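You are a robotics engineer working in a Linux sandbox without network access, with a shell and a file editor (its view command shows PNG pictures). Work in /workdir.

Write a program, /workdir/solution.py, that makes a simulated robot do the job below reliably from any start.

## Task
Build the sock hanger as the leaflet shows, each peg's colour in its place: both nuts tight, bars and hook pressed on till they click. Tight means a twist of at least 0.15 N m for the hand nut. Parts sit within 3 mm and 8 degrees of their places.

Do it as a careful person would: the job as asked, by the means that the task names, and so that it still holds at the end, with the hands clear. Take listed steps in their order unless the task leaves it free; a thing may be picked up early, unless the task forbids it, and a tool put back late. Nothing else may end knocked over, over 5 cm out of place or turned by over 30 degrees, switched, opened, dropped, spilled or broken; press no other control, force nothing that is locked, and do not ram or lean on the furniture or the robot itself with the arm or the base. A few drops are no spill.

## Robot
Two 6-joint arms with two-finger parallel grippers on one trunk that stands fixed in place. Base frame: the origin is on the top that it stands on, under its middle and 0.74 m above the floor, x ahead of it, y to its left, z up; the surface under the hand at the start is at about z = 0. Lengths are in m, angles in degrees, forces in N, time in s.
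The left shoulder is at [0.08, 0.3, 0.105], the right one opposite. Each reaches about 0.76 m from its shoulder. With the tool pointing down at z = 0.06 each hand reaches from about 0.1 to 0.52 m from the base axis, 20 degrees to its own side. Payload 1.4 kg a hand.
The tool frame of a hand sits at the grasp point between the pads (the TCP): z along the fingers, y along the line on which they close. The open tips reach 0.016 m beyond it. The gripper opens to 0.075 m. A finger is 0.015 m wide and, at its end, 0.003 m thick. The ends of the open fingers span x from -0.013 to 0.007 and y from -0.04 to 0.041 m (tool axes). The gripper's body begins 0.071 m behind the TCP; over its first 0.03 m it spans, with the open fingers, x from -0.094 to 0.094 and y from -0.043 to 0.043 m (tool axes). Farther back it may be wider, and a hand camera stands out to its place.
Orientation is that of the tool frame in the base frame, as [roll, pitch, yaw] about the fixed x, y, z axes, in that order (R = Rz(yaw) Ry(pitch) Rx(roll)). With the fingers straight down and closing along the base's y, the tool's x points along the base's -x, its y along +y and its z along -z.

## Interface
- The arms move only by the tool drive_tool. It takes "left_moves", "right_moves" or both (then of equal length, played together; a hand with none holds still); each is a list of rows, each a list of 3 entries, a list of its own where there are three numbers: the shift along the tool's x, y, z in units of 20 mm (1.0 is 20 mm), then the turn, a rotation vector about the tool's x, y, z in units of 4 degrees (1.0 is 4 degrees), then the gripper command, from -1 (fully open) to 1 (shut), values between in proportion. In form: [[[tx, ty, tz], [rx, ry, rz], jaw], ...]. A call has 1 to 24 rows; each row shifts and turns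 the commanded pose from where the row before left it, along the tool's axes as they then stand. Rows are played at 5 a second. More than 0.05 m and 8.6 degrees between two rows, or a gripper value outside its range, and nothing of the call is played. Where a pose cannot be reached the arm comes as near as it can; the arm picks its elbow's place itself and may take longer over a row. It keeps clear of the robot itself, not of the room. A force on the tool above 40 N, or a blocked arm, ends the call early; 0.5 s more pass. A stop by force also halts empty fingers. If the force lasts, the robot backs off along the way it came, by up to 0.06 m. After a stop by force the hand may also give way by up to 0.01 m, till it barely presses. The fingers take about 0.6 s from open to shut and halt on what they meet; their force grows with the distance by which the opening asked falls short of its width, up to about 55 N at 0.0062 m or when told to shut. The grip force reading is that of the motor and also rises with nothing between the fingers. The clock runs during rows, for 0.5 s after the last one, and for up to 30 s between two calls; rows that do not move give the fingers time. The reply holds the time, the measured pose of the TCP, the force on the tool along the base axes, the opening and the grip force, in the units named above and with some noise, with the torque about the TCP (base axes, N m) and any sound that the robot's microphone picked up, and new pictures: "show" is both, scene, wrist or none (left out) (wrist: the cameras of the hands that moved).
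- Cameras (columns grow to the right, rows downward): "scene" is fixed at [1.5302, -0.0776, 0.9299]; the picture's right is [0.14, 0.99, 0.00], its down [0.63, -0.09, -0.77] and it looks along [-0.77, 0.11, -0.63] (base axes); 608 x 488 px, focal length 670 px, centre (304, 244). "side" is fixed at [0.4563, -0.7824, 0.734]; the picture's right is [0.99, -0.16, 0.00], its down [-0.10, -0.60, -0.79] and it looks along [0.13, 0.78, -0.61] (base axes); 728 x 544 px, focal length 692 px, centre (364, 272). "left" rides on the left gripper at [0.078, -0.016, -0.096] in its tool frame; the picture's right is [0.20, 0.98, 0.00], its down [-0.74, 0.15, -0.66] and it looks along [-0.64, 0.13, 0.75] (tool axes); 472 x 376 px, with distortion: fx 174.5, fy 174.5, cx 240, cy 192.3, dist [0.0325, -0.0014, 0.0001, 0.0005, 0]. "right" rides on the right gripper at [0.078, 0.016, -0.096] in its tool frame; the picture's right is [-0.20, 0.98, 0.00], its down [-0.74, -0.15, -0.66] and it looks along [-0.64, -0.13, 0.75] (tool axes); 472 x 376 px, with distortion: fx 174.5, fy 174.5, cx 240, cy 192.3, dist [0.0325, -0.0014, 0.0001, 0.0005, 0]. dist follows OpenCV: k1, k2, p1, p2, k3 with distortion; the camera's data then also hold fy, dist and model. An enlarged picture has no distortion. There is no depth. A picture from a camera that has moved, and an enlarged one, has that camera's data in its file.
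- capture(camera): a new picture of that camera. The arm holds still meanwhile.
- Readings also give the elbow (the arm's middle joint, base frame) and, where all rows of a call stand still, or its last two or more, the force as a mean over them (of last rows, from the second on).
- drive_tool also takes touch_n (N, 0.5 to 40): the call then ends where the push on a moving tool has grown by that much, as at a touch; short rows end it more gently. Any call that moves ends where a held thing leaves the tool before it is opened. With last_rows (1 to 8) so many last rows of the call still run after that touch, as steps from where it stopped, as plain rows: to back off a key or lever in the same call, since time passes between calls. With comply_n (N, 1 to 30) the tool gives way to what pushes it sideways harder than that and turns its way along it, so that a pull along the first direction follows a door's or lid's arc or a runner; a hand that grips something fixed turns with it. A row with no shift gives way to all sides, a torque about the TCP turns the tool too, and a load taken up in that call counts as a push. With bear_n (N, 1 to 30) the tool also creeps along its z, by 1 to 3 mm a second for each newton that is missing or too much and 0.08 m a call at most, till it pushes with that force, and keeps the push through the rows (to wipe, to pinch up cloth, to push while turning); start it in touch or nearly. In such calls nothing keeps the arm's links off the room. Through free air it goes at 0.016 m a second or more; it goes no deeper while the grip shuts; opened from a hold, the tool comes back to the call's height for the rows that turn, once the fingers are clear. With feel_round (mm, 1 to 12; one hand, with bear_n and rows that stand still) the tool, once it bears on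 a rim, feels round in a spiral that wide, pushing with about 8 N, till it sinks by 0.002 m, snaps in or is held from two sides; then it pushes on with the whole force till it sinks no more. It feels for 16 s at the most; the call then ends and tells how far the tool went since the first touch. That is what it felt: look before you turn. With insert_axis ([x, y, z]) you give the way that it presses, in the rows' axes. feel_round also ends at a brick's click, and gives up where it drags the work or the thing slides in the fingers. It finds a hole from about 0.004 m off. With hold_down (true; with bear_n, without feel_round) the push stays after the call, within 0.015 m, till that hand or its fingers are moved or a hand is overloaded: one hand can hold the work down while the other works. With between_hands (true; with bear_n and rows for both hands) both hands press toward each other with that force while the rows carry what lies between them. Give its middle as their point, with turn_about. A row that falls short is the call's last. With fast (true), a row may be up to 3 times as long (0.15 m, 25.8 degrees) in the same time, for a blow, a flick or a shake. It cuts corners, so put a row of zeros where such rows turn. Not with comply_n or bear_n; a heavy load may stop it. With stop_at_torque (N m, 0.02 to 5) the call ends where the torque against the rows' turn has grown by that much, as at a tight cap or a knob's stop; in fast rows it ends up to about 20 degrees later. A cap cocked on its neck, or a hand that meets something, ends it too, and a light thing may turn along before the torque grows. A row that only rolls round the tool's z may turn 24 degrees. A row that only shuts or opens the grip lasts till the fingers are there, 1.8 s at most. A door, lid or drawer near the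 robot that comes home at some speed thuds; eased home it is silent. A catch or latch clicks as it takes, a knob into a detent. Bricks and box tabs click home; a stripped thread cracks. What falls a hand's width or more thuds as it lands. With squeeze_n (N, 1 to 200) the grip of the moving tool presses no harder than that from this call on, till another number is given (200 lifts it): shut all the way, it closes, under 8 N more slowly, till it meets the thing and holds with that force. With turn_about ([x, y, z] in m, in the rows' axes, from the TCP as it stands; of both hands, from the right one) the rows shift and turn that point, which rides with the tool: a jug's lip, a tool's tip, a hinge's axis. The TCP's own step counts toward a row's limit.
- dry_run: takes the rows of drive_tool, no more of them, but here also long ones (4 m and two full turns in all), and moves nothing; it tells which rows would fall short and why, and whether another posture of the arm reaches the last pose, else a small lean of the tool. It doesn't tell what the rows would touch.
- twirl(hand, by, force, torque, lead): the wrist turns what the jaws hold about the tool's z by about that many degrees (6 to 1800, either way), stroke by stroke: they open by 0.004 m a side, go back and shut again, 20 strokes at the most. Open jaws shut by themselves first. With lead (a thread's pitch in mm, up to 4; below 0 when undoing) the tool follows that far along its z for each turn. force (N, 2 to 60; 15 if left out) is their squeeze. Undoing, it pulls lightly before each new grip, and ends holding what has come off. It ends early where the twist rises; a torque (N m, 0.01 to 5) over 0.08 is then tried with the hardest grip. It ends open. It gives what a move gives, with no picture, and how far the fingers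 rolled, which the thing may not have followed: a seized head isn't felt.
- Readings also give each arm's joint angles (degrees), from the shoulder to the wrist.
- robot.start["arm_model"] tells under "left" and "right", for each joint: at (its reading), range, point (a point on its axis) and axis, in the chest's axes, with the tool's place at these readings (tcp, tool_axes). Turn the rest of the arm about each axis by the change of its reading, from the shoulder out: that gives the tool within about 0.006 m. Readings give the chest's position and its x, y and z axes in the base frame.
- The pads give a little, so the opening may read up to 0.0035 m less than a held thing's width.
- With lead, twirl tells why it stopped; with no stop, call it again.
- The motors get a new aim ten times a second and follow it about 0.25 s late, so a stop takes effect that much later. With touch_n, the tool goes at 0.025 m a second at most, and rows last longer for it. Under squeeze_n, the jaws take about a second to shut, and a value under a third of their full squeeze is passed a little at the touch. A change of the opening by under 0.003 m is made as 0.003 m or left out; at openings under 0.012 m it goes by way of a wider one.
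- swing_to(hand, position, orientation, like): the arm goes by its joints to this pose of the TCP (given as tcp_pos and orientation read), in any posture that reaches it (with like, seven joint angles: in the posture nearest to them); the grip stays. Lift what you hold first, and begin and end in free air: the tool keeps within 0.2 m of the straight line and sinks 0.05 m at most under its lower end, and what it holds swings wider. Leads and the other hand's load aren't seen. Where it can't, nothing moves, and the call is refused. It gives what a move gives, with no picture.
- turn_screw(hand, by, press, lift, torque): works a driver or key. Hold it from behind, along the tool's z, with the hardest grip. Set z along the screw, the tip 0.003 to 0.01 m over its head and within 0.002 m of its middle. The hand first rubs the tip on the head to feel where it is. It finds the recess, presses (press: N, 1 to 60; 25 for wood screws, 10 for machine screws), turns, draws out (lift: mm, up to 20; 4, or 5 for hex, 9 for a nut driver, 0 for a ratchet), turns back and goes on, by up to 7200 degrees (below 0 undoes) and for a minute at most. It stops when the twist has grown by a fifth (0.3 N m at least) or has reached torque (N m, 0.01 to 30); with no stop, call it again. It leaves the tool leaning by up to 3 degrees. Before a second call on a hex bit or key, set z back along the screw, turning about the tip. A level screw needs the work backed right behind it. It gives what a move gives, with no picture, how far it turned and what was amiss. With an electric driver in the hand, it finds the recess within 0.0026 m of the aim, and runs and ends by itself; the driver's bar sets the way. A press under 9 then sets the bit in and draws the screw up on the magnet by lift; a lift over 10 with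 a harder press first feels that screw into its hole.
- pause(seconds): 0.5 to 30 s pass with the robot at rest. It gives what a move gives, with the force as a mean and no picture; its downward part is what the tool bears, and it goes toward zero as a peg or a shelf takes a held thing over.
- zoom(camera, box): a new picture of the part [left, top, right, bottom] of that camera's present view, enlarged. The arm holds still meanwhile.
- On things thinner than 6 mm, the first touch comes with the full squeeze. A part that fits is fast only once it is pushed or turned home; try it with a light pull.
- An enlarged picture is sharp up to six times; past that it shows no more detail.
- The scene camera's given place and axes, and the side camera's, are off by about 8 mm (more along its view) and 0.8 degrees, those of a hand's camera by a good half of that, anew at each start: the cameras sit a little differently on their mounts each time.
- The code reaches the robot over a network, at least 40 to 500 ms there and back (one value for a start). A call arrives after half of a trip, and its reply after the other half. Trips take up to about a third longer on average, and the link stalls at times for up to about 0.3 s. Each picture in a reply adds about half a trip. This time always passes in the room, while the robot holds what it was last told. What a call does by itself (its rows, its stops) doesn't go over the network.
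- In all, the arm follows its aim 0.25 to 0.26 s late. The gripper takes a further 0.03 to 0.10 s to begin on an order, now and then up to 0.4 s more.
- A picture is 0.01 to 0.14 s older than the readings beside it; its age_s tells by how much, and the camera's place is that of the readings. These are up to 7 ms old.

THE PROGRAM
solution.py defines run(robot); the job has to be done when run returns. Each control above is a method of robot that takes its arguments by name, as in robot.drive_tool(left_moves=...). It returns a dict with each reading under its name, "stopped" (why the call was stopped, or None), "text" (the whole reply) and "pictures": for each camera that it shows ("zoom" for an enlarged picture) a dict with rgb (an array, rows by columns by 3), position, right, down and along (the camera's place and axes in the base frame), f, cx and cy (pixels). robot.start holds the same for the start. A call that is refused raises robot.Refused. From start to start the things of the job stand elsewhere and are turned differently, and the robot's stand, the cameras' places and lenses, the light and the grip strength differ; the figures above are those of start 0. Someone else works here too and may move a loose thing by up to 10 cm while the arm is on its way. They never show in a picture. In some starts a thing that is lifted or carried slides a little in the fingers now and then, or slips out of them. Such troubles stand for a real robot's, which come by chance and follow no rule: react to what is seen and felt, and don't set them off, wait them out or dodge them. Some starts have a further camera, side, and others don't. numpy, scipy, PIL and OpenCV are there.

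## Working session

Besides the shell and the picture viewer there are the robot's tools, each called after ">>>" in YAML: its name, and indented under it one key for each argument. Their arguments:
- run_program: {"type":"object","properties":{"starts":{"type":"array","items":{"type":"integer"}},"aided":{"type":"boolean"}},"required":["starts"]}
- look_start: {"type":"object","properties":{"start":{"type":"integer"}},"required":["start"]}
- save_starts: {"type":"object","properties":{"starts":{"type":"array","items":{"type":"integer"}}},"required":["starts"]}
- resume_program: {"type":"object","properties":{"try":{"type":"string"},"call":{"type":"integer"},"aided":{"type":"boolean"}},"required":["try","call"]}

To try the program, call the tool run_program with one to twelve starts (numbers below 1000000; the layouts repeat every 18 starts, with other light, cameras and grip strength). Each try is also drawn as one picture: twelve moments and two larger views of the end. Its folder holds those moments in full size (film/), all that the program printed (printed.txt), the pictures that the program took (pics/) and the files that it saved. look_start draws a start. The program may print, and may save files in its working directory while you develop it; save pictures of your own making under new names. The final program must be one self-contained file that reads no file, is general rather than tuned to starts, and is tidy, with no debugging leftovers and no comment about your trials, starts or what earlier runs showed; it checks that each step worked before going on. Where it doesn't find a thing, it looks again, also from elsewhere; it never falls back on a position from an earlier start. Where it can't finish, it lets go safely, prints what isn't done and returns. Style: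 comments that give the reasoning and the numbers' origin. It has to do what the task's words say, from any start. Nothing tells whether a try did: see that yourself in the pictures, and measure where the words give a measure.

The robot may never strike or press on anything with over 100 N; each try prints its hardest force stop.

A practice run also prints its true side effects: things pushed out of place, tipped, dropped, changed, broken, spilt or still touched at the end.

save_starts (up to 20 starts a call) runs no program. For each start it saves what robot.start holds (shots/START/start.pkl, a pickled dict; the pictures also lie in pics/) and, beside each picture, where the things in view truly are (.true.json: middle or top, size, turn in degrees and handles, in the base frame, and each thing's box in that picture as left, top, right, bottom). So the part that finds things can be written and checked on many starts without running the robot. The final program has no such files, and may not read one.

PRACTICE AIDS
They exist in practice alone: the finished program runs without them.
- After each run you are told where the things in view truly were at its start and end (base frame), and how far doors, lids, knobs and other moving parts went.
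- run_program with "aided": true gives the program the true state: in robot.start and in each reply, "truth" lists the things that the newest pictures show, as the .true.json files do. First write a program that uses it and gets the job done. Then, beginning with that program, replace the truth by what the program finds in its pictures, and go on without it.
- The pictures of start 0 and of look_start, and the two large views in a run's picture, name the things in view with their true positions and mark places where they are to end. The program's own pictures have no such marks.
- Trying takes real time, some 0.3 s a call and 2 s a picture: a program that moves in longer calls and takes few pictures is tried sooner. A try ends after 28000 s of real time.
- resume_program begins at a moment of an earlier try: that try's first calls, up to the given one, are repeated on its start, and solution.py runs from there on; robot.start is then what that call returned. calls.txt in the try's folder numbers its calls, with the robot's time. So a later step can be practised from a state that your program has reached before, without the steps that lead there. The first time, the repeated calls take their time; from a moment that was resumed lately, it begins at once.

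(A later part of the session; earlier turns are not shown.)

```bash
cd /workdir && sed -n 280,520p src/75_finding.py; head -60 runs/056_start10/trace.txt | cut -c1-200
```

```text
        rays = unit(apply(self.tray.T, CELLS.reshape(-1, 3)) - above)
        top = np.maximum(above[2] + rays[:, 2] * first_hits(self.things, above, rays)[0], 0).reshape(CELLS.shape[:2])
        return np.array([top, np.where(top > 0.04, MAT_TOP * MM, top)])

    def guesses(self, name, clues, area, rests):
        """Likely poses of a loose part in an area of the cells. Poses are drawn at random round the
        spots where the views agree on its colour, let down on what lies there, and the fittest breed."""
        shape, relief, to_tray, out = SHAPES[name], self.relief(), inv(self.tray.T), []

        def dropped(Ts, layer):
            skin = apply(to_tray, SKINS[name] @ Ts[:, :3, :3].transpose(0, 2, 1) + Ts[:, None, :3, 3])
            cell = np.clip(np.rint((skin - CELLS[0, 0])[..., :2] / CELL).astype(int), 0, np.array(CELLS.shape[:2]) - 1)
            Ts[:, 2, 3] += np.max(relief[layer, cell[..., 0], cell[..., 1]] - skin[..., 2], 1) + shape.r.max()
            return Ts

        def drawn(seed, count):
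            rot = turns(2, self.random.uniform(0, 2 * math.pi, count)) @ self.random.choice(rests, count)
            at_seed = np.einsum('nij,nj->ni', rot, self.random.choice(CORES[name][0], count))
            return dropped(poses(rot, spots[seed] - at_seed + self.random.normal(0, 3 * MM, (count, 3))), layers[seed])

        heights = np.arange(6 * MM, max(shape.high[2] - shape.low[2], 0.02), 0.01)
        some = area & np.all(np.indices(area.shape) % 2, 0)
        spots = CELLS[some] + UP * (relief[:, None, some, None] + heights[:, None, None])
        layers, spots = np.repeat((0, 1), spots[0].size // 3), apply(self.tray.T, spots.reshape(-1, 3))
        merit = merits(clues, poses(np.eye(3), spots), cube(np.zeros(3), 3 * MM)[[0, 3, 5, 6]]) + 0.01 * layers
        seeds = apart(spots, merit, 0.02, 30)
        promise = np.array([likeness(clues, drawn(seed, 250), name).max() for seed in seeds])
        for seed in np.array(seeds)[apart(spots[seeds], promise, max(0.025, 0.5 * shape.radius), 5)]:
            Ts = drawn(seed, 1500)
            for size in 0.7 ** np.arange(6):
                best = Ts[np.argsort(-likeness(clues, Ts, name))[:40]]
                steps = self.random.normal(0, size * 4 * MM, (8, 40, 3))
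                rot = turns(2, 2 * steps[..., 2] / shape.radius) @ best[:, :3, :3]
                young = poses(rot, best[:, :3, 3] + (best[:, :3, :3] - rot) @ shape.middle + steps)
                Ts = np.r_[best, dropped(young.reshape(-1, 4, 4), layers[seed])]
                if size > 0.6:
                    out += list(Ts[apart(Ts[:, :3, :3].reshape(-1, 9), likeness(clues, Ts, name), 1.5, 3)[1:]])
            out.append(Ts[np.argmax(likeness(clues, Ts, name))])
        return np.reshape(out, (-1, 4, 4))

    def proof(self, part, clues):
        """Fits a part to the views' edges, and rates it by these and by its colour."""
        fit = Fit([clue.view for clue in clues], [part], self.things + self.stand + [part], [part]).solve()
        return fit.rating() + 0.3 * min(1.0, likeness(clues, part.T[None], part.name)[0])

    def likeliest(self, name, clues, near=np.zeros(3), reach=math.inf, enough=0.85, seats=()):
        """The rating and pose of the part of this kind that the views show best among what is not yet known.
        A true pose rates about 1 and a false one about 0.5. Of poses that fit about as well, the plainest
        wins: in a seat, upright, level, askew."""
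        for clue in clues:
            clue.seek(PART_PAINTS[name])
        part, found = Frame(np.eye(4), spread(0.4, 0.5), None, SHAPES[name], name), [(0.0, None)]
        seats = np.array(list(seats) + [self.tray.T @ seat for seat in SEATS.get(name, ())])
        if len(seats):
            part.T = seat = seats[np.argmax(likeness(clues, seats, name))]
            rating = self.proof(part, clues)
            found.append((rating + 0.15 * (rating > 0.65), seat))
        around = np.linalg.norm(apply(self.tray.T, CELLS)[..., :2] - near[:2], axis=2) < reach
        turn = 3 * MM / part.shape.radius / DEG
        for area, upright in itertools.product((around & ON_MAT, around & ~ON_MAT), (True, False)):
            if area.sum() < 20 or best_of(found)[0] > enough:
                continue
            Ts, level = self.guesses(name, clues, area, RESTS[:1] if upright else RESTS[1:]), []
            for part.T in Ts[np.argsort(-likeness(clues, Ts, name))[:10]]:
                axes = block_diag(part.T[:3, :3], part.T[:3, :3])
                part.cov = axes.T @ standing(2.5, turn) @ axes
                level.append((self.proof(part, clues) + 0.06 + 0.06 * upright, part.T))
            found += level
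            part.cov = spread(2.5, 1.5 * turn)
            for _, part.T in sorted(level, key=lambda entry: -entry[0])[:4 * (best_of(found)[0] < enough)]:
                found.append((self.proof(part, clues), part.T))
        say('locate', name, round(best_of(found)[0], 2), None if len(found) == 1 else pose_step(self.tray.world(), best_of(found)[1]) * MMD)
        return best_of(found)

    def hole_merit(self, bar, view):
        """How well a view bears out a bar's holes, which differ from the faces round them by 0.2 or more."""
        merit, T, eye = 0.0, bar.world(), view.eye.world()[:3, 3]
        others = [body for body in self.scene() + view.shades if body is not bar]
        for normal, points, holed in BAR_MARKS:
            sight, pixels = apply(T, points) - eye, view.pixels(apply(T, points))
            facing = -unit(sight[4]) @ T[:3, :3] @ normal
            inside = facing > 0.3 and np.all((pixels > 0) & (pixels < view.size))
            if inside and np.all(first_hits(others, eye, unit(sight))[0] > np.linalg.norm(sight, axis=1)):
                seen = view.colours(apply(T, points), 0.9)
                contrast = np.median(np.linalg.norm(seen[:9] - np.median(seen[9:], 0), axis=1))
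                merit += facing * min(contrast / 0.11 - 1, 1) * (1 if holed else -1)
        return merit

    def tell_roll(self, bar, views):
        """A bar's outline is much the same on whichever face it lies; its eyes and its socket tell which is up."""
        first, middle, found = bar.T, shift(z=BEAM / 2 * MM), []
        views = views + [self.snap(camera, apply(bar.world(), bar.shape.corners)) for camera in self.fixed]
        for quarter in range(4):
            bar.T, bar.cov = first @ middle @ pose(rot_y(quarter * 90 * DEG)) @ inv(middle), spread(1.5, (0.7, 3, 0.7))
            edges = Fit(views, [bar], self.scene() + [bar], [bar]).solve().rating()
            merit = sum(self.hole_merit(bar, view) for view in views) + 6 * edges
            found.append((merit, bar.T) if quarter else (merit + 0.5 * (lean_of(first) < DEG), first))
        say('roll', np.array([merit for merit, _ in found]))
        bar.T = best_of(found)[1]

    def locate(self, name, clues, least, **limits):
        """Adds a part of this kind to the known things, if the views show one well enough."""
        rating, T = self.likeliest(name, clues, **limits)
        if rating < least:
            return None
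        part = self.add(name, inv(self.tray.T) @ T, self.tray)
        for clue in clues:
            clue.explain([part])
        return part

    def keepsake(self, view):
        """Clues from a view, which stay true when the arms move on."""
        view.eye = Frame(view.eye.world())
        view.shades = [Frame(body.world(), shape=body.shape) for arm in self.arms for body in arm.bodies()]
        return Clues(view, self.things + self.stand)

    def fixed_clues(self, regions, free=()):
        """Views of some regions by each fixed camera, which the known things in them calibrate."""
        clues = []
        for camera in self.fixed:
            fit = self.fit([(camera, region) for region in regions], list(free), self.kit())
            self.keep(fit)
            clues += [self.keepsake(view) for view in fit.views]
        return clues

    def hand_clues(self, arms, point, size, earlier=()):
        """Takes a hand to where it overlooks a point; what it sees of known things also calibrates it."""
        places = [clue.view.eye.T[:3, 3] for clue in earlier]
        _, T, arm = best_of([(*self.lookout(arm, point, places), arm) for arm in arms])
        if T is None:
            return []
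        try:
            self.rest(self.other(arm))
            self.travel(arm, T, 0.03)
        except Trouble as trouble:
            trouble.report()
            return []
        fit = self.fit([(arm.camera, None), (arm.camera, cube(point, (size, size, 0.04)))], [], self.kit())
        self.keep(fit)
        return [self.keepsake(fit.views[1])]

    def place_cameras(self):
        """Finds the tray, and brings the fixed cameras into one frame with it."""
        seen = {camera: self.find_tray(camera) for camera in self.fixed}
        seen = {camera: result for camera, result in seen.items() if result}
        if seen:
            self.fixed = list(seen)
            self.tray = self.add('tray', seen[self.fixed[0]][0])
        for camera, (tray, eye) in seen.items():
            camera.frame.T, camera.frame.cov = self.tray.T @ inv(tray) @ eye, spread((3, 3, 8), 0.3)
        return bool(seen)

    def stand_aside(self, arm):
        arm.slide(shift(0, -0.01 * (arm.side == 'right'), 0.035) @ arm.hand.T)
        for posture in ASIDE[arm.side]:
            self.travel(arm, posture)
            if self.find_mount(arm):
                return
        raise Trouble(f'the {arm.side} camera does not show its fingers')

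    def survey(self):
        """Finds everything, and calibrates the hand cameras and the left arm on the way."""
        left, right = self.arms
        for posture in (left.joints(shift(z=0.04) @ left.hand.T), self.HOME['left'], None):
            if self.place_cameras():
                break
            if posture is None:
                raise Trouble('the tray is not to be seen')
            self.travel(left, posture)
        seen = self.find_leaflet(self.fixed, 0.75)
        self.pin_to_robot()

        # Till the parts are found, the arms keep out of the whole space that they could fill.
        self.stand.append(Frame(np.eye(4), None, self.tray, UNKNOWN_SHAPE))
        self.stand_aside(left)
        if not seen and not self.find_leaflet(self.fixed, 0.75):
            if not self.find_leaflet(self.look_across(), 0.55):
                raise Trouble('the leaflet is not to be seen')
            self.travel(left, ASIDE['left'][0])
        self.stand_aside(right)
        self.stand.insert(0, Frame(self.tray.T.copy(), shape=CORNERS_SHAPE, name='corners'))

        # Parts in the holders show well from afar; the others are sought from ever more sides.
        clues = self.fixed_clues([apply(self.tray.T, cube((x, 0, 0.05), (0.2, 0.14, 0.05))) for x in (-0.2, 0.2)])
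        missing = [name for name in KIT_LIST if name not in SEATS or not self.locate(name, clues, 0.85, reach=0)]
        for least, spots in ((0.85, (-0.3, 0.05)), (0.85, (-0.33,)), (0.82, (-0.1, -0.3)), (0.78, (0.2, -0.33))):
            for x in spots if missing else ():
                clues += self.hand_clues([left], apply(self.tray.T, (x, 0, 0.04)), 0.13, clues)
            missing = [name for name in missing if not self.locate(name, clues, least)]
        self.stand.pop()
        if missing:
            raise Trouble('not found: ' + ', '.join(missing))
        self.spine = self.named('spine', self.tray)[0]

    def seek(self, part, seats):
        """Looks for a lost part in ever wider circles round where it last was."""
        clues, last = [], part.world()[:3, 3] * (1, 1, 0) + 0.05 * UP
        for least, size in ((0.85, 0.14), (0.75, 0.14), (0.7, 0.25), (0.62, 0.45)):
            limits = dict(near=last, reach=1.4 * size, enough=1.1)
            self.spine.cov = spine_doubt(part)
            clues += self.fixed_clues([cube(last, (size, size, 0.05))], [self.spine])
            rating, T = self.likeliest(part.name, clues, seats=[base.world() @ T for base, T in seats], **limits)
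            spot = (apply(T, part.shape.middle), part.shape.radius + 0.04) if rating > 0.65 else (last, size)
            clues += self.hand_clues(self.arms, *spot, clues)
            rating, T = self.likeliest(part.name, clues, seats=[base.world() @ T for base, T in seats], **limits)
            if rating > least:
                part.T, part.parent = inv(self.tray.T) @ T, self.tray
                mounted = any(np.allclose(T, base.world() @ seat) for base, seat in seats if base is self.spine)
                if part.name == 'bar' and not mounted:
                    self.tell_roll(part, [clue.view for clue in clues])
                return True
        return False

    def strays(self, things, region):
        """Those of the things that the fixed cameras don't show where they are thought to be."""
        views, out = [self.snap(camera, region) for camera in self.fixed], []
        for thing in things:
            thing.cov = spread(1.5, 1.5)
            fit = Fit(views, [thing], self.scene(), [thing]).solve()
            fit.undo()
            out += [] if fit.shows(thing, 0.45) else [thing]
        say('strays', [thing.name for thing in out])
        return out

    def refind(self, part, seats):
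        """Finds a part that has slipped or been moved, which may be in one of the seats (a base and a pose
        on it each), and then any loose neighbour that is no longer where it was."""
        self.things.remove(part)
        self.refit_tray()
        loose = [thing for thing in self.things if thing.parent is self.tray and thing is not self.spine]
        strays = self.strays(loose, cube(part.world()[:3, 3] * (1, 1, 0.4), (0.16, 0.16, 0.05)))
        self.things = [thing for thing in self.things if thing not in strays]
        self.missed = [thing for thing in [part] + strays if thing.parent is not ROOM]
        found = self.seek(part, seats)
        self.things.append(part)
        for thing in strays:
            self.seek(thing, [(thing.parent, thing.T)])
            self.things.append(thing)
        self.missed = []
        if not found:
            raise Trouble(f'the {part} is not to be found')
[1 0s] fit 0 0.79/336 cam:36.5,1.5 tray:29.3,0.9(0.79/336) cpu0.1
[1 0s] fit 1 0.52/328 cam:43.6,1.0 tray:16.6,0.1(0.52/328) cpu0.0
[1 0s] fit 2 0.49/326 BAD[0.49] cam:42.5,1.4 tray:7.8,0.5(0.49/326) cpu0.0
[1 0s] fit 3 0.79/337 cam:36.5,1.3 tray:28.3,0.9(0.79/337) cpu0.0
[1 0s] tray scene 0.7946428571428571
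[2 0s] fit 4 0.57/256 cam:14.2,0.4 tray:9.2,0.7(0.57/256) cpu0.1
[2 0s] fit 5 0.77/256 cam:5.5,0.4 tray:4.6,0.8(0.77/256) cpu0.0
[2 0s] fit 6 0.77/254 cam:3.8,0.4 tray:3.8,0.8(0.77/254) cpu0.0
[2 0s] fit 7 0.57/254 cam:14.8,0.4 tray:7.9,0.7(0.57/254) cpu0.0
[2 0s] tray side 0.7734375
[4 0s] fit 8 0.98/210 leaflet:48.6,1.1(0.98/210) cpu0.0
[4 0s] fit 9 0.98/210 leaflet:29.0,2.6(0.98/210) cpu0.0
[4 0s] fit 10 0.98/210 leaflet:35.9,3.0(0.98/210) cpu0.0
[4 0s] fit 11 0.98/210 leaflet:47.7,5.3(0.98/210) cpu0.0
[4 0s] fit 12 0.98/210 leaflet:27.2,5.4(0.98/210) cpu0.0
[4 0s] fit 13 0.98/210 leaflet:28.6,7.4(0.98/210) cpu0.0
[4 0s] fit 14 0.98/210 leaflet:11.3,2.1(0.98/210) cpu0.0
[4 0s] fit 15 0.98/210 leaflet:64.9,0.7(0.98/210) cpu0.0
[4 0s] fit 16 0.98/210 leaflet:11.6,6.6(0.98/210) cpu0.0
[4 0s] fit 17 0.98/210 leaflet:45.1,8.9(0.98/210) cpu0.0
[4 0s] fit 18 0.98/210 leaflet:31.2,2.4(0.98/210) cpu0.0
[4 0s] fit 19 0.98/210 leaflet:20.7,5.4(0.98/210) cpu0.0
[4 0s] fit 20 0.98/210 leaflet:43.8,1.1(0.98/210) cpu0.0
[4 0s] fit 21 0.98/210 leaflet:7.2,9.0(0.98/210) cpu0.0
[4 0s] fit 22 0.98/210 leaflet:30.8,6.6(0.98/210) cpu0.0
[4 0s] fit 23 0.98/210 leaflet:37.2,8.5(0.98/210) cpu0.0
[4 0s] fit 24 0.98/210 leaflet:45.4,6.5(0.98/210) cpu0.0
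[4 0s] fit 25 0.98/210 leaflet:15.8,6.0(0.98/210) cpu0.0
[4 0s] fit 26 0.98/210 leaflet:18.6,13.3(0.98/210) cpu0.0
[4 0s] fit 27 0.98/210 leaflet:41.7,1.7(0.98/210) cpu0.0
[4 0s] leaflet 0.9809523809523809
[5 0s] fit 28 0.93/100 x24 cam:31.9,0.8 cpu0.5
[5 0s] pin 0.93 100 [-19.65  25.16   0.     0.     0.    -0.76]
[10 10s] fit 29 1.00/137 cam:7.4,0.3 cpu0.0
[12 11s] fit 30 0.87/152 cam:1.0,0.4 cpu0.0
[17 18s] fit 31 0.96/138 cam:4.4,0.5 cpu0.0
[19 19s] fit 32 0.91/159 cam:0.4,0.4 cpu0.0
[21 19s] fit 33 0.80/807 cam:5.7,0.3 cpu0.1
[23 19s] fit 34 0.79/883 cam:15.8,0.6 cpu0.1
[23 19s] fit 35 0.99/465 spine:0.3,0.4(0.99/465) cpu0.1
[23 19s] locate spine 1.41 [ 0.  0. 88.  0.  0.  0.]
[23 19s] fit 36 1.00/57 blue:0.2,0.7(1.00/57) cpu0.0
[23 19s] locate blue 1.24 [-228.   46.   76.    0.    0.    0.]
[23 19s] fit 37 0.98/57 blue:0.1,0.6(0.98/57) cpu0.0
[23 19s] locate blue 1.23 [-228.   92.   76.    0.    0.    0.]
[23 19s] fit 38 0.96/56 blue:0.3,0.8(0.96/56) cpu0.0
[23 19s] locate blue 1.21 [-228.  -92.   76.    0.    0.    0.]
[23 19s] fit 39 0.90/40 blue:0.1,0.1(0.90/40) cpu0.0
[23 19s] locate blue 1.1 [-272.    0.   76.    0.    0.    0.]
[23 19s] fit 40 0.80/49 yellow:0.7,0.6(0.80/49) cpu0.0
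[23 19s] locate yellow 1.06 [-228.  -46.   76.    0.    0.    0.]
[23 19s] fit 41 0.82/57 yellow:0.6,0.3(0.82/57) cpu0.0
[23 19s] locate yellow 1.1 [-228.    0.   76.    0.    0.    0.]
[23 19s] fit 42 0.89/38 yellow:0.5,0.2(0.89/38) cpu0.0
[23 19s] locate yellow 1.09 [-272.   46.   76.    0.    0.    0.]
[23 19s] fit 43 1.00/36 yellow:0.7,0.2(1.00/36) cpu0.0
[23 19s] locate yellow 1.16 [-272.  -92.   76.    0.    0.    0.]
[23 19s] fit 44 1.00/38 red:0.5,0.1(1.00/38) cpu0.0
[23 19s] locate red 1.17 [-272.  -46.   76.    0.    0.    0.]
[23 19s] fit 45 0.94/36 red:0.5,0.1(0.94/36) cpu0.0
```

```bash
cd /workdir && sed -n 60,125p runs/056_start10/trace.txt | cut -c1-200; echo; grep -h "locate nut" runs/05[46]_start*/trace.txt | awk '{print}' | cut -c1-120 | head -80
```

```text
[23 19s] fit 45 0.94/36 red:0.5,0.1(0.94/36) cpu0.0
[23 19s] locate red 1.12 [-272.   92.   76.    0.    0.    0.]
[27 27s] fit 46 0.91/804 x5 left:5.4,3.8 cpu1.3
[30 31s] fit 47 0.74/492 left:4.4,0.6 cpu0.1
[30 31s] fit 48 0.91/184 bar:3.4,0.1(0.91/184) cpu0.0
[30 31s] fit 49 0.92/184 bar:3.4,0.1(0.92/184) cpu0.0
[30 31s] fit 50 0.92/182 bar:3.6,0.9(0.92/182) cpu0.0
[30 31s] fit 51 0.92/184 bar:2.4,0.7(0.92/184) cpu0.1
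[30 31s] fit 52 0.92/184 bar:0.3,0.2(0.92/184) cpu0.1
[30 31s] fit 53 0.78/195 BAD[0.0, 1.0, 0.0, 1.0, 0.53, 0.11] bar:1.1,0.9(0.78/195) cpu0.0
[30 31s] fit 54 0.78/195 BAD[0.0, 1.0, 0.0, 1.0, 0.53, 0.11] bar:1.5,0.3(0.78/195) cpu0.0
[30 31s] fit 55 0.91/182 bar:3.5,0.2(0.91/182) cpu0.1
[30 31s] fit 56 0.91/184 bar:6.3,1.3(0.91/184) cpu0.1
[30 31s] fit 57 0.79/195 BAD[0.0, 1.0, 0.0, 1.0, 0.59, 0.08] bar:2.0,1.3(0.79/195) cpu0.0
[30 31s] locate bar 1.27 [223.74  -0.35  20.01  -0.     0.    -0.07]
[30 31s] fit 58 0.78/195 BAD[0.0, 1.0, 0.0, 1.0, 0.53, 0.11] bar:0.8,0.6(0.78/195) cpu0.1
[30 31s] fit 59 0.78/195 BAD[0.0, 1.0, 0.0, 1.0, 0.53, 0.11] bar:0.8,0.5(0.78/195) cpu0.1
[30 31s] fit 60 0.78/195 BAD[0.0, 1.0, 0.0, 1.0, 0.53, 0.11] bar:1.6,0.0(0.78/195) cpu0.1
[30 31s] fit 61 0.82/156 BAD[0.0, 0.85, 0.0, 0.94, 0.89, 0.12] bar:1.4,0.1(0.82/156) cpu0.1
[30 31s] fit 62 0.83/156 BAD[0.0, 0.85, 0.0, 0.96, 0.89, 0.12] bar:1.2,0.4(0.83/156) cpu0.1
[30 31s] fit 63 0.79/195 BAD[0.0, 1.0, 0.0, 1.0, 0.59, 0.08] bar:1.9,0.3(0.79/195) cpu0.1
[30 31s] fit 64 0.79/195 BAD[0.0, 1.0, 0.0, 1.0, 0.59, 0.08] bar:2.4,0.7(0.79/195) cpu0.1
[30 31s] fit 65 0.83/156 BAD[0.0, 0.85, 0.0, 0.96, 0.89, 0.12] bar:0.8,0.5(0.83/156) cpu0.1
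[30 31s] fit 66 0.78/195 BAD[0.0, 1.0, 0.0, 1.0, 0.53, 0.11] bar:2.4,1.8(0.78/195) cpu0.1
[30 31s] fit 67 0.83/156 BAD[0.0, 0.85, 0.0, 0.97, 0.89, 0.12] bar:2.2,1.6(0.83/156) cpu0.1
[30 31s] locate bar 1.18 [264.86  -0.19  20.01   0.     0.   179.9 ]
[30 31s] fit 68 0.78/195 BAD[0.0, 1.0, 0.0, 1.0, 0.53, 0.11] bar:1.4,0.2(0.78/195) cpu0.1
[30 31s] fit 69 0.78/195 BAD[0.0, 1.0, 0.0, 1.0, 0.53, 0.11] bar:1.4,0.2(0.78/195) cpu0.1
[30 31s] fit 70 0.79/195 BAD[0.0, 1.0, 0.0, 1.0, 0.59, 0.08] bar:2.7,0.6(0.79/195) cpu0.0
[30 31s] fit 71 0.80/159 BAD[0.0, 0.87, 0.0, 0.96, 0.5, 0.06] bar:1.7,0.5(0.80/159) cpu0.1
[30 31s] fit 72 0.79/159 BAD[0.0, 0.85, 0.0, 0.96, 0.5, 0.06] bar:1.6,0.6(0.79/159) cpu0.1
[30 31s] fit 73 0.81/159 BAD[0.0, 0.89, 0.0, 0.97, 0.5, 0.06] bar:2.0,0.7(0.81/159) cpu0.1
[30 31s] fit 74 0.79/195 BAD[0.0, 1.0, 0.0, 1.0, 0.59, 0.08] bar:2.2,1.5(0.79/195) cpu0.1
[30 31s] fit 75 0.78/195 BAD[0.0, 1.0, 0.0, 1.0, 0.53, 0.11] bar:1.7,0.4(0.78/195) cpu0.1
[30 31s] fit 76 0.82/159 BAD[0.0, 0.92, 0.0, 0.96, 0.5, 0.06] bar:0.3,0.7(0.82/159) cpu0.1
[30 31s] fit 77 0.81/159 BAD[0.0, 0.89, 0.0, 0.96, 0.5, 0.06] bar:1.6,0.1(0.81/159) cpu0.1
[30 31s] locate bar 1.17 [305.91   0.01  20.01   0.     0.   179.94]
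[30 31s] fit 78 0.88/170 BAD[0.0, 1.0, 0.0, 1.0, 0.67, 0.1] bar:0.6,0.9(0.88/170) cpu0.1
[30 31s] fit 79 0.88/170 BAD[0.0, 1.0, 0.0, 1.0, 0.67, 0.1] bar:0.7,0.9(0.88/170) cpu0.1
[30 31s] fit 80 0.88/170 BAD[0.0, 1.0, 0.0, 1.0, 0.67, 0.1] bar:0.3,0.5(0.88/170) cpu0.0
[30 31s] fit 81 0.88/170 BAD[0.0, 1.0, 0.0, 1.0, 0.67, 0.1] bar:0.8,0.7(0.88/170) cpu0.1
[30 31s] fit 82 0.88/170 BAD[0.0, 1.0, 0.0, 1.0, 0.67, 0.1] bar:1.9,0.5(0.88/170) cpu0.1
[30 31s] fit 83 0.88/170 BAD[0.0, 1.0, 0.0, 1.0, 0.67, 0.1] bar:1.2,0.3(0.88/170) cpu0.1
[30 31s] fit 84 0.88/169 BAD[0.0, 1.0, 0.0, 1.0, 0.62, 0.19] bar:1.3,0.3(0.88/169) cpu0.1
[30 31s] fit 85 0.88/170 BAD[0.0, 1.0, 0.0, 1.0, 0.67, 0.1] bar:2.0,0.7(0.88/170) cpu0.1
[30 31s] fit 86 0.88/169 BAD[0.0, 1.0, 0.0, 1.0, 0.62, 0.19] bar:2.5,2.7(0.88/169) cpu0.1
[30 31s] fit 87 0.88/170 BAD[0.0, 1.0, 0.0, 1.0, 0.67, 0.1] bar:6.8,0.1(0.88/170) cpu0.1
[30 31s] locate bar 1.23 [346.83  -0.17  20.01  -0.     0.     0.05]
[30 31s] fit 88 0.63/67 nut:3.1,24.7(0.63/67) cpu0.1
[30 31s] fit 89 0.58/78 BAD[0.6, 0.78, 0.32, 0.62, 0.0, 0.0] nut:3.5,5.0(0.58/78) cpu0.0
[30 31s] fit 90 0.55/74 nut:0.5,5.0(0.55/74) cpu0.1
[30 31s] fit 91 0.60/67 nut:0.5,6.5(0.60/67) cpu0.1
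[30 31s] fit 92 0.72/87 nut:2.7,1.7(0.72/87) cpu0.1
[30 31s] fit 93 0.39/57 BAD[0.46, 0.5, 0.25, 0.29, 1.0, 0.0] nut:2.4,7.0(0.39/57) cpu0.1
[30 31s] fit 94 0.54/57 nut:2.2,6.3(0.54/57) cpu0.0
[30 31s] fit 95 0.54/57 nut:2.2,6.3(0.54/57) cpu0.0
[30 31s] fit 96 0.46/48 nut:2.2,16.4(0.46/48) cpu0.1
[30 31s] fit 97 0.62/77 nut:2.2,22.2(0.62/77) cpu0.1
[30 31s] locate nut 1.04 [-30.46  99.99   8.    -0.     0.   -51.94]
[30 31s] fit 98 0.35/52 BAD[0.2, 0.29, 0.42, 0.4, 1.0, 0.0] nut:2.6,12.5(0.35/52) cpu0.1
[30 31s] fit 99 0.54/48 nut:2.7,18.8(0.54/48) cpu0.0
[30 31s] fit 100 0.37/46 BAD[0.3, 0.46, 0.38, 0.29, 1.0, 0.0] nut:2.1,12.1(0.37/46) cpu0.1
[30 31s] fit 101 0.49/49 nut:1.6,19.5(0.49/49) cpu0.0
[30 31s] fit 102 0.49/49 nut:1.6,19.5(0.49/49) cpu0.0
[30 31s] fit 103 0.53/17 BAD[0.43, 0.0, 0.86, 0.0, 0.0, 0.0] nut:6.4,0.7(0.53/17) cpu0.0
[30 31s] fit 104 0.32/56 BAD[0.37, 0.0, 0.56, 0.0, 0.05, 0.0] nut:0.7,2.7(0.32/56) cpu0.0

[30 34s] locate nut 1.22 [ 29.68  99.81   8.    -0.     0.   -43.1 ]
[30 34s] locate nut 1.19 [-30.45  99.91   8.    -0.     0.    12.96]
[30 39s] locate nut 1.18 [ 29.86 100.29   8.    -0.     0.   -48.94]
[30 39s] locate nut 1.17 [-30.36 100.36   8.    -0.     0.    -4.74]
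[659 1009s] locate nut 1.12 [  48.02   47.31    8.05   -0.05    0.02 -131.82]
[663 1022s] locate nut 1.21 [48.36 47.92  8.05 -0.    0.04  6.44]
[40 64s] locate nut 1.05 [ -29.91  100.41    8.      0.      0.   -161.52]
[40 64s] locate nut 0.99 [  28.01   99.69    8.     -0.      0.   -171.48]
[30 32s] locate nut 1.16 [-30.64 100.03   8.    -0.     0.   -95.26]
[30 32s] locate nut 1.07 [  29.48  100.15    8.     -0.      0.   -168.96]
[30 31s] locate nut 1.22 [-29.96 100.26   8.     0.     0.   164.08]
[30 31s] locate nut 1.23 [ 29.94 100.23   8.    -0.     0.   -11.77]
[30 40s] locate nut 1.22 [ -29.55  100.3     8.     -0.     -0.   -114.54]
[30 40s] locate nut 1.25 [  30.29  100.21    8.     -0.     -0.   -143.63]
[30 35s] locate nut 1.23 [-29.73  99.92   8.     0.     0.    38.57]
[30 35s] locate nut 1.11 [ 29.75  99.7    8.     0.     0.   120.21]
[30 34s] locate nut 1.04 [-30.39 100.48   8.    -0.    -0.   -47.2 ]
[30 34s] locate nut 1.07 [ 29.39 100.16   8.    -0.    -0.   -46.49]
[30 31s] locate nut 1.17 [-30.66 100.08   8.    -0.     0.   153.35]
[30 31s] locate nut 1.18 [ 29.55 100.25   8.    -0.     0.    51.42]
[31 31s] locate nut 1.2 [ -29.57  100.29    8.     -0.      0.   -121.5 ]
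[31 31s] locate nut 1.18 [ 30.71 100.14   8.     0.     0.   175.07]
[30 32s] locate nut 1.2 [ 29.8  100.05   8.    -0.     0.   -48.61]
[30 32s] locate nut 1.18 [-30.13  99.89   8.    -0.     0.   -24.83]
[30 39s] locate nut 1.15 [  29.51   99.62    8.      0.      0.   -116.65]
[30 39s] locate nut 1.19 [-30.62  99.7    8.    -0.    -0.   112.11]
[30 31s] locate nut 1.04 [-30.46  99.99   8.    -0.     0.   -51.94]
[30 31s] locate nut 0.85 [ 31.83  88.52  19.05 -93.45  49.72  93.45]
[92 145s] locate nut 1.0 [-95.39 -54.99   8.    -0.     0.    30.74]
[96 160s] locate nut 0.87 [-98.94 -57.16   8.32   0.05   0.24  60.48]
[154 245s] locate nut 1.0 [-92.86 -57.06   7.98  -0.     0.01  35.67]
[158 260s] locate nut 1.05 [-86.06 -47.92  18.2   97.33  48.68 -97.85]
[182 295s] locate nut 1.16 [-139.64  -57.99   18.56   73.11   67.76  -76.63]
[186 306s] locate nut 1.17 [-139.64  -57.99   18.56   73.11   67.76  -76.63]
[212 341s] locate nut 1.01 [ 20.53 100.53   8.03  -0.01   0.01 -33.83]
[217 353s] locate nut 1.06 [ 20.54 100.75   8.03  -0.02   0.   -91.25]
[30 37s] locate nut 1.18 [-30.12 100.36   8.     0.     0.    32.47]
[30 37s] locate nut 1.15 [ 29.92 100.31   8.    -0.     0.   -73.49]
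[40 52s] locate nut 1.21 [-29.59  99.91   8.    -0.     0.   -82.5 ]
[40 52s] locate nut 1.18 [ 29.96 100.01   8.    -0.     0.   -47.73]
[30 31s] locate nut 1.06 [-30.76 100.52   8.    -0.    -0.    45.55]
[30 31s] locate nut 1.09 [ 29.7  100.28   8.    -0.    -0.    53.95]
[30 36s] locate nut 1.08 [ 29.75 100.2    8.     0.     0.   115.35]
[30 36s] locate nut 1.09 [-29.86 100.26   8.    -0.     0.   -34.72]
[30 34s] locate nut 1.13 [-30.67 100.28   8.    -0.     0.   -86.23]
[30 34s] locate nut 1.09 [ 29.18 100.26   8.     0.     0.   159.71]
[30 36s] locate nut 1.12 [ -30.38  100.12    8.     -0.     -0.   -115.46]
[30 36s] locate nut 0.99 [  29.79  100.16    8.     -0.     -0.   -100.91]
[30 36s] locate nut 1.09 [-30.49 100.11   8.    -0.     0.   -61.9 ]
[30 36s] locate nut 1.1 [  29.85  100.07    8.     -0.      0.   -165.65]
[30 31s] locate nut 1.16 [-29.88 100.43   8.    -0.    -0.   -32.66]
[30 31s] locate nut 1.13 [ 30.09 100.38   8.    -0.    -0.   -28.91]
[30 46s] locate nut 1.14 [-29.59 100.05   8.     0.     0.   -10.97]
[30 46s] locate nut 1.11 [  30.44   99.91    8.     -0.      0.   -113.71]
```

```bash
cd /workdir && cat src/30_vision.py; sed -n 1,132p src/50_things.py | grep -n -A14 "'nut'\|NUT" | head -70
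```

```text
# ---------------------------------------------------------------- fitting shapes to pictures

class Frame:
    """A pose that is known only so well (cov), perhaps riding on another frame."""

    def __init__(self, T, cov=None, parent=None, shape=None, name=''):
        self.T, self.cov, self.parent, self.shape, self.name = T, cov, parent, shape, name

    def __str__(self):
        return self.name + ' peg' * (self.name in COLOURS)

    def world(self):
        return self.T if self.parent is None else self.parent.world() @ self.T

    def chain(self):
        return [self] + (self.parent.chain() if self.parent else [])


ROOM = Frame(np.eye(4))


def colour_features(rgb):
    """Log brightness and two chroma values; shading changes only the first."""
    rgb = np.asarray(rgb, np.float32) + 14  # the offset keeps the grain of dark areas small
    total = rgb.sum(-1)
    return np.stack([0.5 * np.log(total), 2.2 * (rgb[..., 0] - rgb[..., 2]) / total,
                     1.3 * (2 * rgb[..., 1] - rgb[..., 0] - rgb[..., 2]) / total], -1)


PAINT_FEATURES = colour_features(list(PAINT.values()))


def camera_pose(picture):
    axes = np.array([picture['right'], picture['down'], picture['along']], float).T
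    return pose(Rotation.from_matrix(axes).as_matrix(), picture['position'])


class View:
    """A picture without distortion, and the frame of the camera that took it."""

    def __init__(self, picture, eye):
        self.rgb, self.eye = np.asarray(picture['rgb']), eye
        self.f, self.centre = picture['f'], np.array([picture['cx'], picture['cy']]) - 0.5
        self.size = np.array(self.rgb.shape[1::-1])
        self.blurred, self.shades = {}, []

    def features(self, blur):
        if blur not in self.blurred:
            self.blurred[blur] = colour_features(cv2.GaussianBlur(self.rgb.astype(np.float32), (0, 0), blur))
        return self.blurred[blur]

    def pixels(self, points):
        local = apply(inv(self.eye.world()), points)
        return self.centre + self.f * local[..., :2] / np.maximum(local[..., 2:], 1e-3)

    def rays(self, pixels):
        flat = (np.asarray(pixels, float) - self.centre) / self.f
        return unit(np.concatenate([flat, np.ones_like(flat[..., :1])], -1)) @ self.eye.world()[:3, :3].T

    def colours(self, points, blur):
        return cv2.remap(self.features(blur), self.pixels(points)[None].astype(np.float32), None, cv2.INTER_LINEAR)[0]

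    def shows(self, body):
        """Whether the ball round a body reaches into the picture."""
        x, y, z = apply(inv(self.eye.world()) @ body.world(), body.shape.middle)
        low, high = -self.centre / self.f, (self.size - self.centre) / self.f
        inside = np.r_[(x, y) - low * z, high * z - (x, y)] / np.hypot(1, np.r_[low, high])
        return min(inside.min(), z) > -body.shape.radius


def first_hits(bodies, origin, rays, own=None, skip=None):
    """Distance to, and paint of, what each ray meets first; of the body `own`, each ray skips one solid."""
    distance, paint = np.full(len(rays), np.inf), np.full(len(rays), -1)
    for body in bodies:
        T = body.world()
        start = (origin - T[:3, 3]) @ T[:3, :3]
        to_middle = T[:3, :3] @ (body.shape.middle - start)
        beside = to_middle @ to_middle - np.maximum(rays @ to_middle, 0) ** 2
        near = np.nonzero(beside < body.shape.radius ** 2)[0]
        if len(near):
            d, p = body.shape.cast(start, rays[near] @ T[:3, :3], skip[near] if body is own else None)
            paint[near], distance[near] = np.where(d < distance[near], p, paint[near]), np.minimum(d, distance[near])
    return distance, paint


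class Outline:
    """Points along those edges of a body that a view should show, with the colour step
    that is to be expected across each."""

    def __init__(self, view, body, scene, spacing):
        self.view, self.body = view, body
        shape, to_body = body.shape, inv(body.world()) @ view.eye.world()
        eye, to_cam = to_body[:3, 3], inv(to_body)
        sight = (shape.a + shape.b) / 2 - eye
        front1, front2 = np.sum(shape.n1 * sight, 1) < 0, np.sum(shape.n2 * sight, 1) < 0
        edges = np.nonzero(shape.drawn & ((front1 != front2) | (front1 & shape.sharp)))[0]
        a, b = apply(to_cam, shape.a[edges]), apply(to_cam, shape.b[edges])

        # Cut the edges to the field of view, then space the points evenly in the picture.
        low, high = (4 - view.centre) / view.f, (view.size - 5 - view.centre) / view.f
        walls = np.array([[1, 0, -low[0]], [-1, 0, high[0]], [0, 1, -low[1]], [0, -1, high[1]], [0, 0, 1]]).T
        room_a, room_b = (p @ walls - [0, 0, 0, 0, 0.015] for p in (a, b))
        cut = room_a / np.where(room_a == room_b, 1e-12, room_a - room_b)
        t0, t1 = np.where(room_a < 0, cut, 0).max(1), np.where(room_b < 0, cut, 1).min(1)
        keep = (t0 < t1) & ~((room_a < 0) & (room_b < 0)).any(1)
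        edges, a, b, t0, t1 = edges[keep], a[keep], b[keep], t0[keep], t1[keep]
        a, b = a + t0[:, None] * (b - a), a + t1[:, None] * (b - a)
        length = view.f * np.linalg.norm(a[:, :2] / a[:, 2:] - b[:, :2] / b[:, 2:], axis=1)
        count = np.floor(length / spacing + (edges * 0.618) % 1).astype(int)
        which = np.repeat(np.arange(len(edges)), count)
        s = (np.arange(len(which)) - np.repeat(np.cumsum(count) - count, count) + 0.5) / count[which]
        s = s * a[which, 2] / (s * a[which, 2] + (1 - s) * b[which, 2])
        edge, t = edges[which], t0[which] + s * (t1 - t0)[which]

        # A rounded edge shows where the line of sight grazes it; a crease shows at its crest.
        run = shape.b[edge] - shape.a[edge]
        core = shape.a[edge] + t[:, None] * run
        crest = unit(shape.n1[edge] + shape.n2[edge])
        out = unit(np.cross(run, core - eye))
        out *= np.where(np.sum(out * crest, 1) < 0, -1, 1)[:, None]
        rim = (front1 != front2)[edge]
        bulge = np.where(rim[:, None], out, crest)
        local = core + shape.r[edge, None] * bulge
        sight = (local - eye) @ body.world()[:3, :3].T
        distance = np.linalg.norm(sight, axis=1)
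        behind, paint = first_hits(scene, view.eye.world()[:3, 3], unit(sight), body, shape.owner[edge])
        own = shape.paints[shape.owner[edge]]
        slack = 0.8 * MM + 1.5 * shape.r[edge]
        seen = (behind > distance - slack) & ~((behind < distance + slack) & (paint == own))

        # Shading can reverse a small step in brightness, but hardly a large one, nor one in hue.
        step = np.where((rim & (paint >= 0))[:, None], PAINT_FEATURES[paint] - PAINT_FEATURES[own], 0)
        step[:, 1:] = np.where((rim & (paint < 0))[:, None], -PAINT_FEATURES[own, 1:], step[:, 1:])
        hued = np.linalg.norm(step[:, 1:], axis=1) > 0.3
        step[:, 0] *= np.where(hued, 0.2, np.abs(step[:, 0]) > 0.3)
        step[~hued, 1:] = 0
        self.step = unit(step)[seen]
        self.plain = (rim & (paint != own))[seen]
        self.local = local[seen]
        normal = (out @ to_cam[:3, :3].T)[seen]
        self.normal = unit(normal[:, :2])
        self.start = view.pixels(apply(body.world(), self.local))

    def offsets(self):
        """How far each point lies outside the place where it was drawn (pixels)."""
        return np.sum((self.view.pixels(apply(self.body.world(), self.local)) - self.start) * self.normal, 1)

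    def gradient(self):
        """The change of the offsets as the points move along the base axes."""
        eye = self.view.eye.world()
        cam = apply(inv(eye) @ self.body.world(), self.local)
        rate = np.c_[self.normal, -np.sum(self.normal * cam[:, :2], 1) / cam[:, 2]] * self.view.f / cam[:, 2:]
        return rate @ eye[:3, :3].T

    def jacobian(self, free):
        points, rate = apply(self.body.world(), self.local), self.gradient()
        out = np.zeros((len(points), 6 * len(free)))
        for i, frame in enumerate(free):
            sign = (frame in self.body.chain()) - (frame in self.view.eye.chain())
            if sign:
                T = frame.world()
                out[:, 6 * i:6 * i + 6] = sign * np.c_[rate @ T[:3, :3], np.cross(points - T[:3, 3], rate) @ T[:3, :3]]
        return out

    def profile(self, steps, pitch, blur):
        """How much the picture looks like each point's edge, at `steps` places to either side."""
        along = np.arange(-steps - 1, steps + 2) * pitch
        total = 0
        for aside in (-1.5, 0.0, 1.5):
            at = (self.start + aside * pitch * self.normal[:, ::-1] * (1, -1))[:, None] + along[:, None] * self.normal[:, None]
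            total = total + cv2.remap(self.view.features(blur), at.astype(np.float32), None, cv2.INTER_LINEAR,
                                      borderMode=cv2.BORDER_REPLICATE)
        slope = (total[:, 2:] - total[:, :-2]) * (blur + 0.7) / (6 * pitch)
        size = np.linalg.norm(slope, axis=2)
        agree = np.einsum('nsk,nk->ns', slope, self.step)
        known = self.step.any(1)[:, None]
        return np.where(known, np.clip(agree, 0, None) * 0.6 + 0.4 * size * (agree > 0), 0.6 * size)


def edge_score(strength):
    return strength / (strength + 0.04)  # a slope of 0.04 is a faint edge, some four times the grain


def edge_peaks(strength, pitch, most=4):
    """Places (pixels) and strengths of the best few edges in each profile."""
    mid, before, after = strength[:, 1:-1], strength[:, :-2], strength[:, 2:]
    peak = np.where((mid > before) & (mid >= after) & (mid > 0.012), mid, 0)
    best = np.argsort(-peak, 1)[:, :most]
    mid, before, after, peak = (np.take_along_axis(v, best, 1) for v in (mid, before, after, peak))
    fine = 0.5 * (before - after) / np.minimum(before - 2 * mid + after, -1e-9)
    return (best + 1 - strength.shape[1] // 2 + np.clip(fine, -0.5, 0.5)) * pitch, peak


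class Fit:
    """Moves the free frames, within their uncertainty, till the bodies' edges lie on edges
    in the views. `scene` is all that can hide them or lie behind them."""

    NOISE = 1.2  # pixels; more than an edge's scatter, since neighbouring points err alike

    def __init__(self, views, bodies, scene, free, random=None):
        self.views, self.bodies, self.scene, self.free = views, bodies, scene, free
        self.priors = [frame.T.copy() for frame in free]
        self.prior_cov = np.zeros((6 * len(free),) * 2)
        for i, frame in enumerate(free):
            self.prior_cov[6 * i:6 * i + 6, 6 * i:6 * i + 6] = frame.cov
        self.prior_info = np.linalg.inv(self.prior_cov)
        self.cov, self.outlines, self.matched = self.prior_cov, [], {}
        self.random = random or np.random.default_rng(0)

    def draw(self, spacing):
        """Lays out the outlines, with their points so many pixels apart. Returns whether any is in view."""
        drawn = []
        for view in self.views:
            scene = [body for body in self.scene + view.shades if view.shows(body)]
            drawn += [Outline(view, body, scene, spacing) for body in self.bodies if body in scene]
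        self.outlines = [o for o in drawn if len(o.local)]
        return bool(self.outlines)

    def strayed(self):
        return np.concatenate([pose_step(prior, frame.T) for prior, frame in zip(self.priors, self.free)])

    def move(self, step):
        for i, frame in enumerate(self.free):
            frame.T = step_pose(frame.T, step[6 * i:6 * i + 6])

    def jacobian(self):
        return np.concatenate([o.jacobian(self.free) for o in self.outlines])

    def search(self, scale):
        """Tries many poses at random and closes in on the best; this gets past wrong edges
        that would trap the refinement. Returns how widely it looked (pixels)."""
        if not self.draw(9):
            return 0.0
        J, cov = self.jacobian(), self.prior_cov * scale ** 2
        width = float(np.clip(3 * np.percentile(np.sqrt(np.sum(J @ cov * J, 1)), 80), 4, 90))
        pitch = max(1.0, width / 24)
        steps = int(width / pitch) + 2
        strength = np.concatenate([o.profile(steps, pitch, round(max(1.0, 0.7 * pitch), 1)) for o in self.outlines])
        some = self.random.permutation(len(J))[:500]
        J, score = (J[some] / pitch).astype(np.float32), edge_score(strength[some]).astype(np.float32)
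        score -= score.mean(1, keepdims=True)
        score[:, [0, -1]] = 0
        mean, strayed, rows = np.zeros(len(cov)), self.strayed(), np.arange(len(J)) * score.shape[1]
        for soften in (3.0, 2.2, 1.6, 1.2, 0.9, 0.6, 0.4):
            soft = cv2.GaussianBlur(score, (2 * int(3 * soften) + 3, 1), soften).ravel()
            trials = mean + self.random.standard_normal((1200, len(cov))) @ np.linalg.cholesky(cov).T
            at = np.clip(trials.astype(np.float32) @ J.T + steps + 0.5, 0, 2 * steps).astype(np.int32)
            far = np.sum((trials + strayed) @ self.prior_info * (trials + strayed), 1)
            best = trials[np.argsort(0.1 * far - soft[at + rows].sum(1))[:40]]
            mean, cov = best[:15].mean(0), 1.2 * np.cov(best.T) + 0.08 * cov
        self.move(mean)
        return width

    def refine(self, widths):
        """Least squares on the nearest likely edges, with an ever narrower idea of near."""
        self.matched = {}
        if not self.draw(6):
            return
        steps = int(2.5 * widths[0]) + 2
        place, strength = edge_peaks(np.concatenate([o.profile(steps, 1.0, 0.9) for o in self.outlines]), 1.0)
        merit = edge_score(strength) * np.sqrt(strength / np.maximum(strength[:, :1], 1e-9))
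        rows = np.arange(len(place))
        for width in widths:
            J = self.jacobian()
            miss = place - np.concatenate([o.offsets() for o in self.outlines])[:, None]
            likely = merit * np.exp(-0.5 * (miss / width) ** 2)
            pick = likely.argmax(1)
            miss, weight = miss[rows, pick], likely[rows, pick] / self.NOISE ** 2
            self.cov = np.linalg.inv(J.T * weight @ J + self.prior_info)
            self.move(self.cov @ (J.T @ (weight * miss) - self.prior_info @ self.strayed()))
        found = np.split((np.abs(miss) < 1.5) & (strength[rows, pick] > 0.02),
                         np.cumsum([len(o.local) for o in self.outlines])[:-1])
        self.matched = {(o.view, o.body): hit[o.plain] for o, hit in zip(self.outlines, found)}

    def polish(self):
        self.refine((4, 3, 2.5, 2))
        self.refine((2, 1.5, 1.2, 1, 1))

    def solve(self, tries=1):
        """Further tries start from poses drawn at random, and the one that finds most edges counts."""
        results = []
        for attempt in range(tries):
            if attempt:
                self.undo()
                self.move(np.linalg.cholesky(self.prior_cov) @ self.random.standard_normal(len(self.prior_cov)))
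            scale = 1.0
            while self.search(scale) > 14 and scale > 0.05:
                scale *= 0.35
            self.polish()
            results.append((self.rating(), [frame.T for frame in self.free], self.cov, self.matched))
        _, Ts, self.cov, self.matched = best_of(results)
        self.put(Ts)
        return self

    def insist(self, body, covs):
        """A load may show so few edges in the first view that a wrong pose, farther along another view's line of
        sight, rates as well as the right one. So it is fitted with each of these uncertainties, and each time
        sought anew in the first view alone, within what the others allow. Returns the best of these fits."""
        view, results = self.views[0], []
        for body.cov in covs:
            self.undo()
            fit = Fit(self.views, self.bodies, self.scene, self.free, self.random).solve()
            alone = Fit([view], [body], self.scene, self.free, self.random)
            others = [o.jacobian(self.free) for o in fit.outlines if (o.view, o.body) != (view, body)]
            alone.prior_info = fit.prior_info + 0.1 * sum(J.T @ J for J in others)
            alone.prior_cov = np.linalg.inv(alone.prior_info)
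            alone.solve(3)
            fit.polish()
            results.append((0.5 * alone.rating() + fit.support(body)[0] + fit.rating(), fit, [frame.T for frame in self.free]))
        _, fit, Ts = best_of(results)
        self.put(Ts)
        return fit

    def support(self, body=None, view=None):
        """Which share of the expected outline was found, and how many points that is of."""
        hits = [hit for (v, b), hit in self.matched.items() if body in (None, b) and view in (None, v)]
        hits = np.concatenate(hits) if hits else np.zeros(0)
        return (float(hits.mean()) if len(hits) else 0.0), len(hits)

    def rating(self):
        """The support, less for few points, which can match by chance."""
        support, count = self.support()
        return support * count / (count + 15)

    def shows(self, body=None, least=0.4, view=None):
        """Whether enough of an outline was found; the fewer its points, the less they tell against it."""
        support, count = self.support(body, view)
        return support > least - 1 / math.sqrt(count + 1)

    def agrees(self):
        """A right fit finds 0.6 to 0.9 of the outlines in each view, and a wrong one 0.45 at most."""
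        return all(self.shows(least=0.55, view=view) for view in self.views)

    def cov_of(self, frame):
        i = 6 * self.free.index(frame)
        return self.cov[i:i + 6, i:i + 6]

    def put(self, Ts):
        for frame, T in zip(self.free, Ts):
            frame.T = T.copy()

    def undo(self):
        self.put(self.priors)
10:PEG_LENGTH, PEG_HEAD, NUT_HEIGHT = 58, 15, 22
11-RACK_ROWS, RACK_PITCH = (-228, -272), 46
12-COLOURS = ('blue', 'yellow', 'red')  # the pegs go by these names
13-
14-
15-def eye(x, y, z, wall, paint):
16-    return [box(x, (y[0], y[0] + wall), z, paint, 0.7), box(x, (y[1] - wall, y[1]), z, paint, 0.7),
17-            box((x[0], x[0] + wall), y, z, paint, 0.7), box((x[1] - wall, x[1]), y, z, paint, 0.7)]
18-
19-
20-def hole(x, z, radius):
21-    return rod((x, 0, z - 0.1), (x, 0, z + 0.02), radius, 'hole', lines='outline')
22-
23-
24-def tray_shape():
--
65:                  rod((0, 0, 21), (0, 0, NUT_HEIGHT), 11, 'orange', 10.2, sides=24), hole(0, NUT_HEIGHT, 3)])
66-
67-
68-def post_shape():
69-    return Shape([box(about(0, 100), about(0, 22.2), (0, PLATE), 'grey', 0.5),
70-                  rod((0, 0, PLATE), (0, 0, COLUMN_TOP), 7.5, 'grey'), rod((0, 0, COLUMN_TOP), (0, 0, 57.5), 5, 'grey'),
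71-                  rod((0, 0, 57.5), (0, 0, POST_TOP), 5, 'grey', 4.1), hole(-STUD, PLATE, 3.4), hole(STUD, PLATE, 3.4)])
72-
73-
74-def hook_shape():
75-    bend = [(19.2 * math.cos(a), 0, 58.4 + 19.2 * math.sin(a)) for a in np.linspace(239.5, -21, 11) * DEG]
76-    wire = [(0, 0, 20.5), (0, 0, 33.2)] + bend
77-    return Shape([rod((0, 0, 0), (0, 0, 20.5), 11, 'white')] +
78-                 [rod(a, b, 4, 'white', sides=12, lines='outline') for a, b in zip(wire, wire[1:])])
79-
--
93:SHAPES = {'tray': tray_shape(), 'spine': spine_shape(), 'bar': bar_shape(), 'nut': nut_shape(),
94-          'post': post_shape(), 'hook': hook_shape(), 'leaflet': leaflet_shape(),
95-          **{paint: peg_shape(paint) for paint in COLOURS}}
96-SKINS = {name: shape.skin(0.03 if name == 'leaflet' else 0.008) for name, shape in SHAPES.items() if name != 'tray'}
97-
98-# Sections of a finger along the tool's z: z, both ends in x, inner and outer face from the pad.
99-FINGER = [(13, -5.2, 6, 0.1, 2.1), (11, -7.3, 6.4, 0.2, 2.4), (-3, -19.8, 6.4, 0.4, 4.6),
100-          (-17, -32.5, 6.6, 1.2, 7.7), (-31, -44.5, 6.5, 2, 13.9), (-45, -61.6, 7, 3.3, 19.6),
101-          (-58, -95, 5, 4, 28), (-69, -95, 5, 4, 28)]
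102-TIP, FULL_OPENING = 16, 75 * MM  # the tips touch things a little beyond where they are seen to end
103-
104-
105-def finger_shape(side):
106-    rings = [np.array(oblong((x0, x1), (side * y0, side * y1), z)) * MM for z, x0, x1, y0, y1 in FINGER]
107-    return Shape([Solid(a, b, 'black', lines='outline' if b[0, 2] > -50 * MM else 'none')
```

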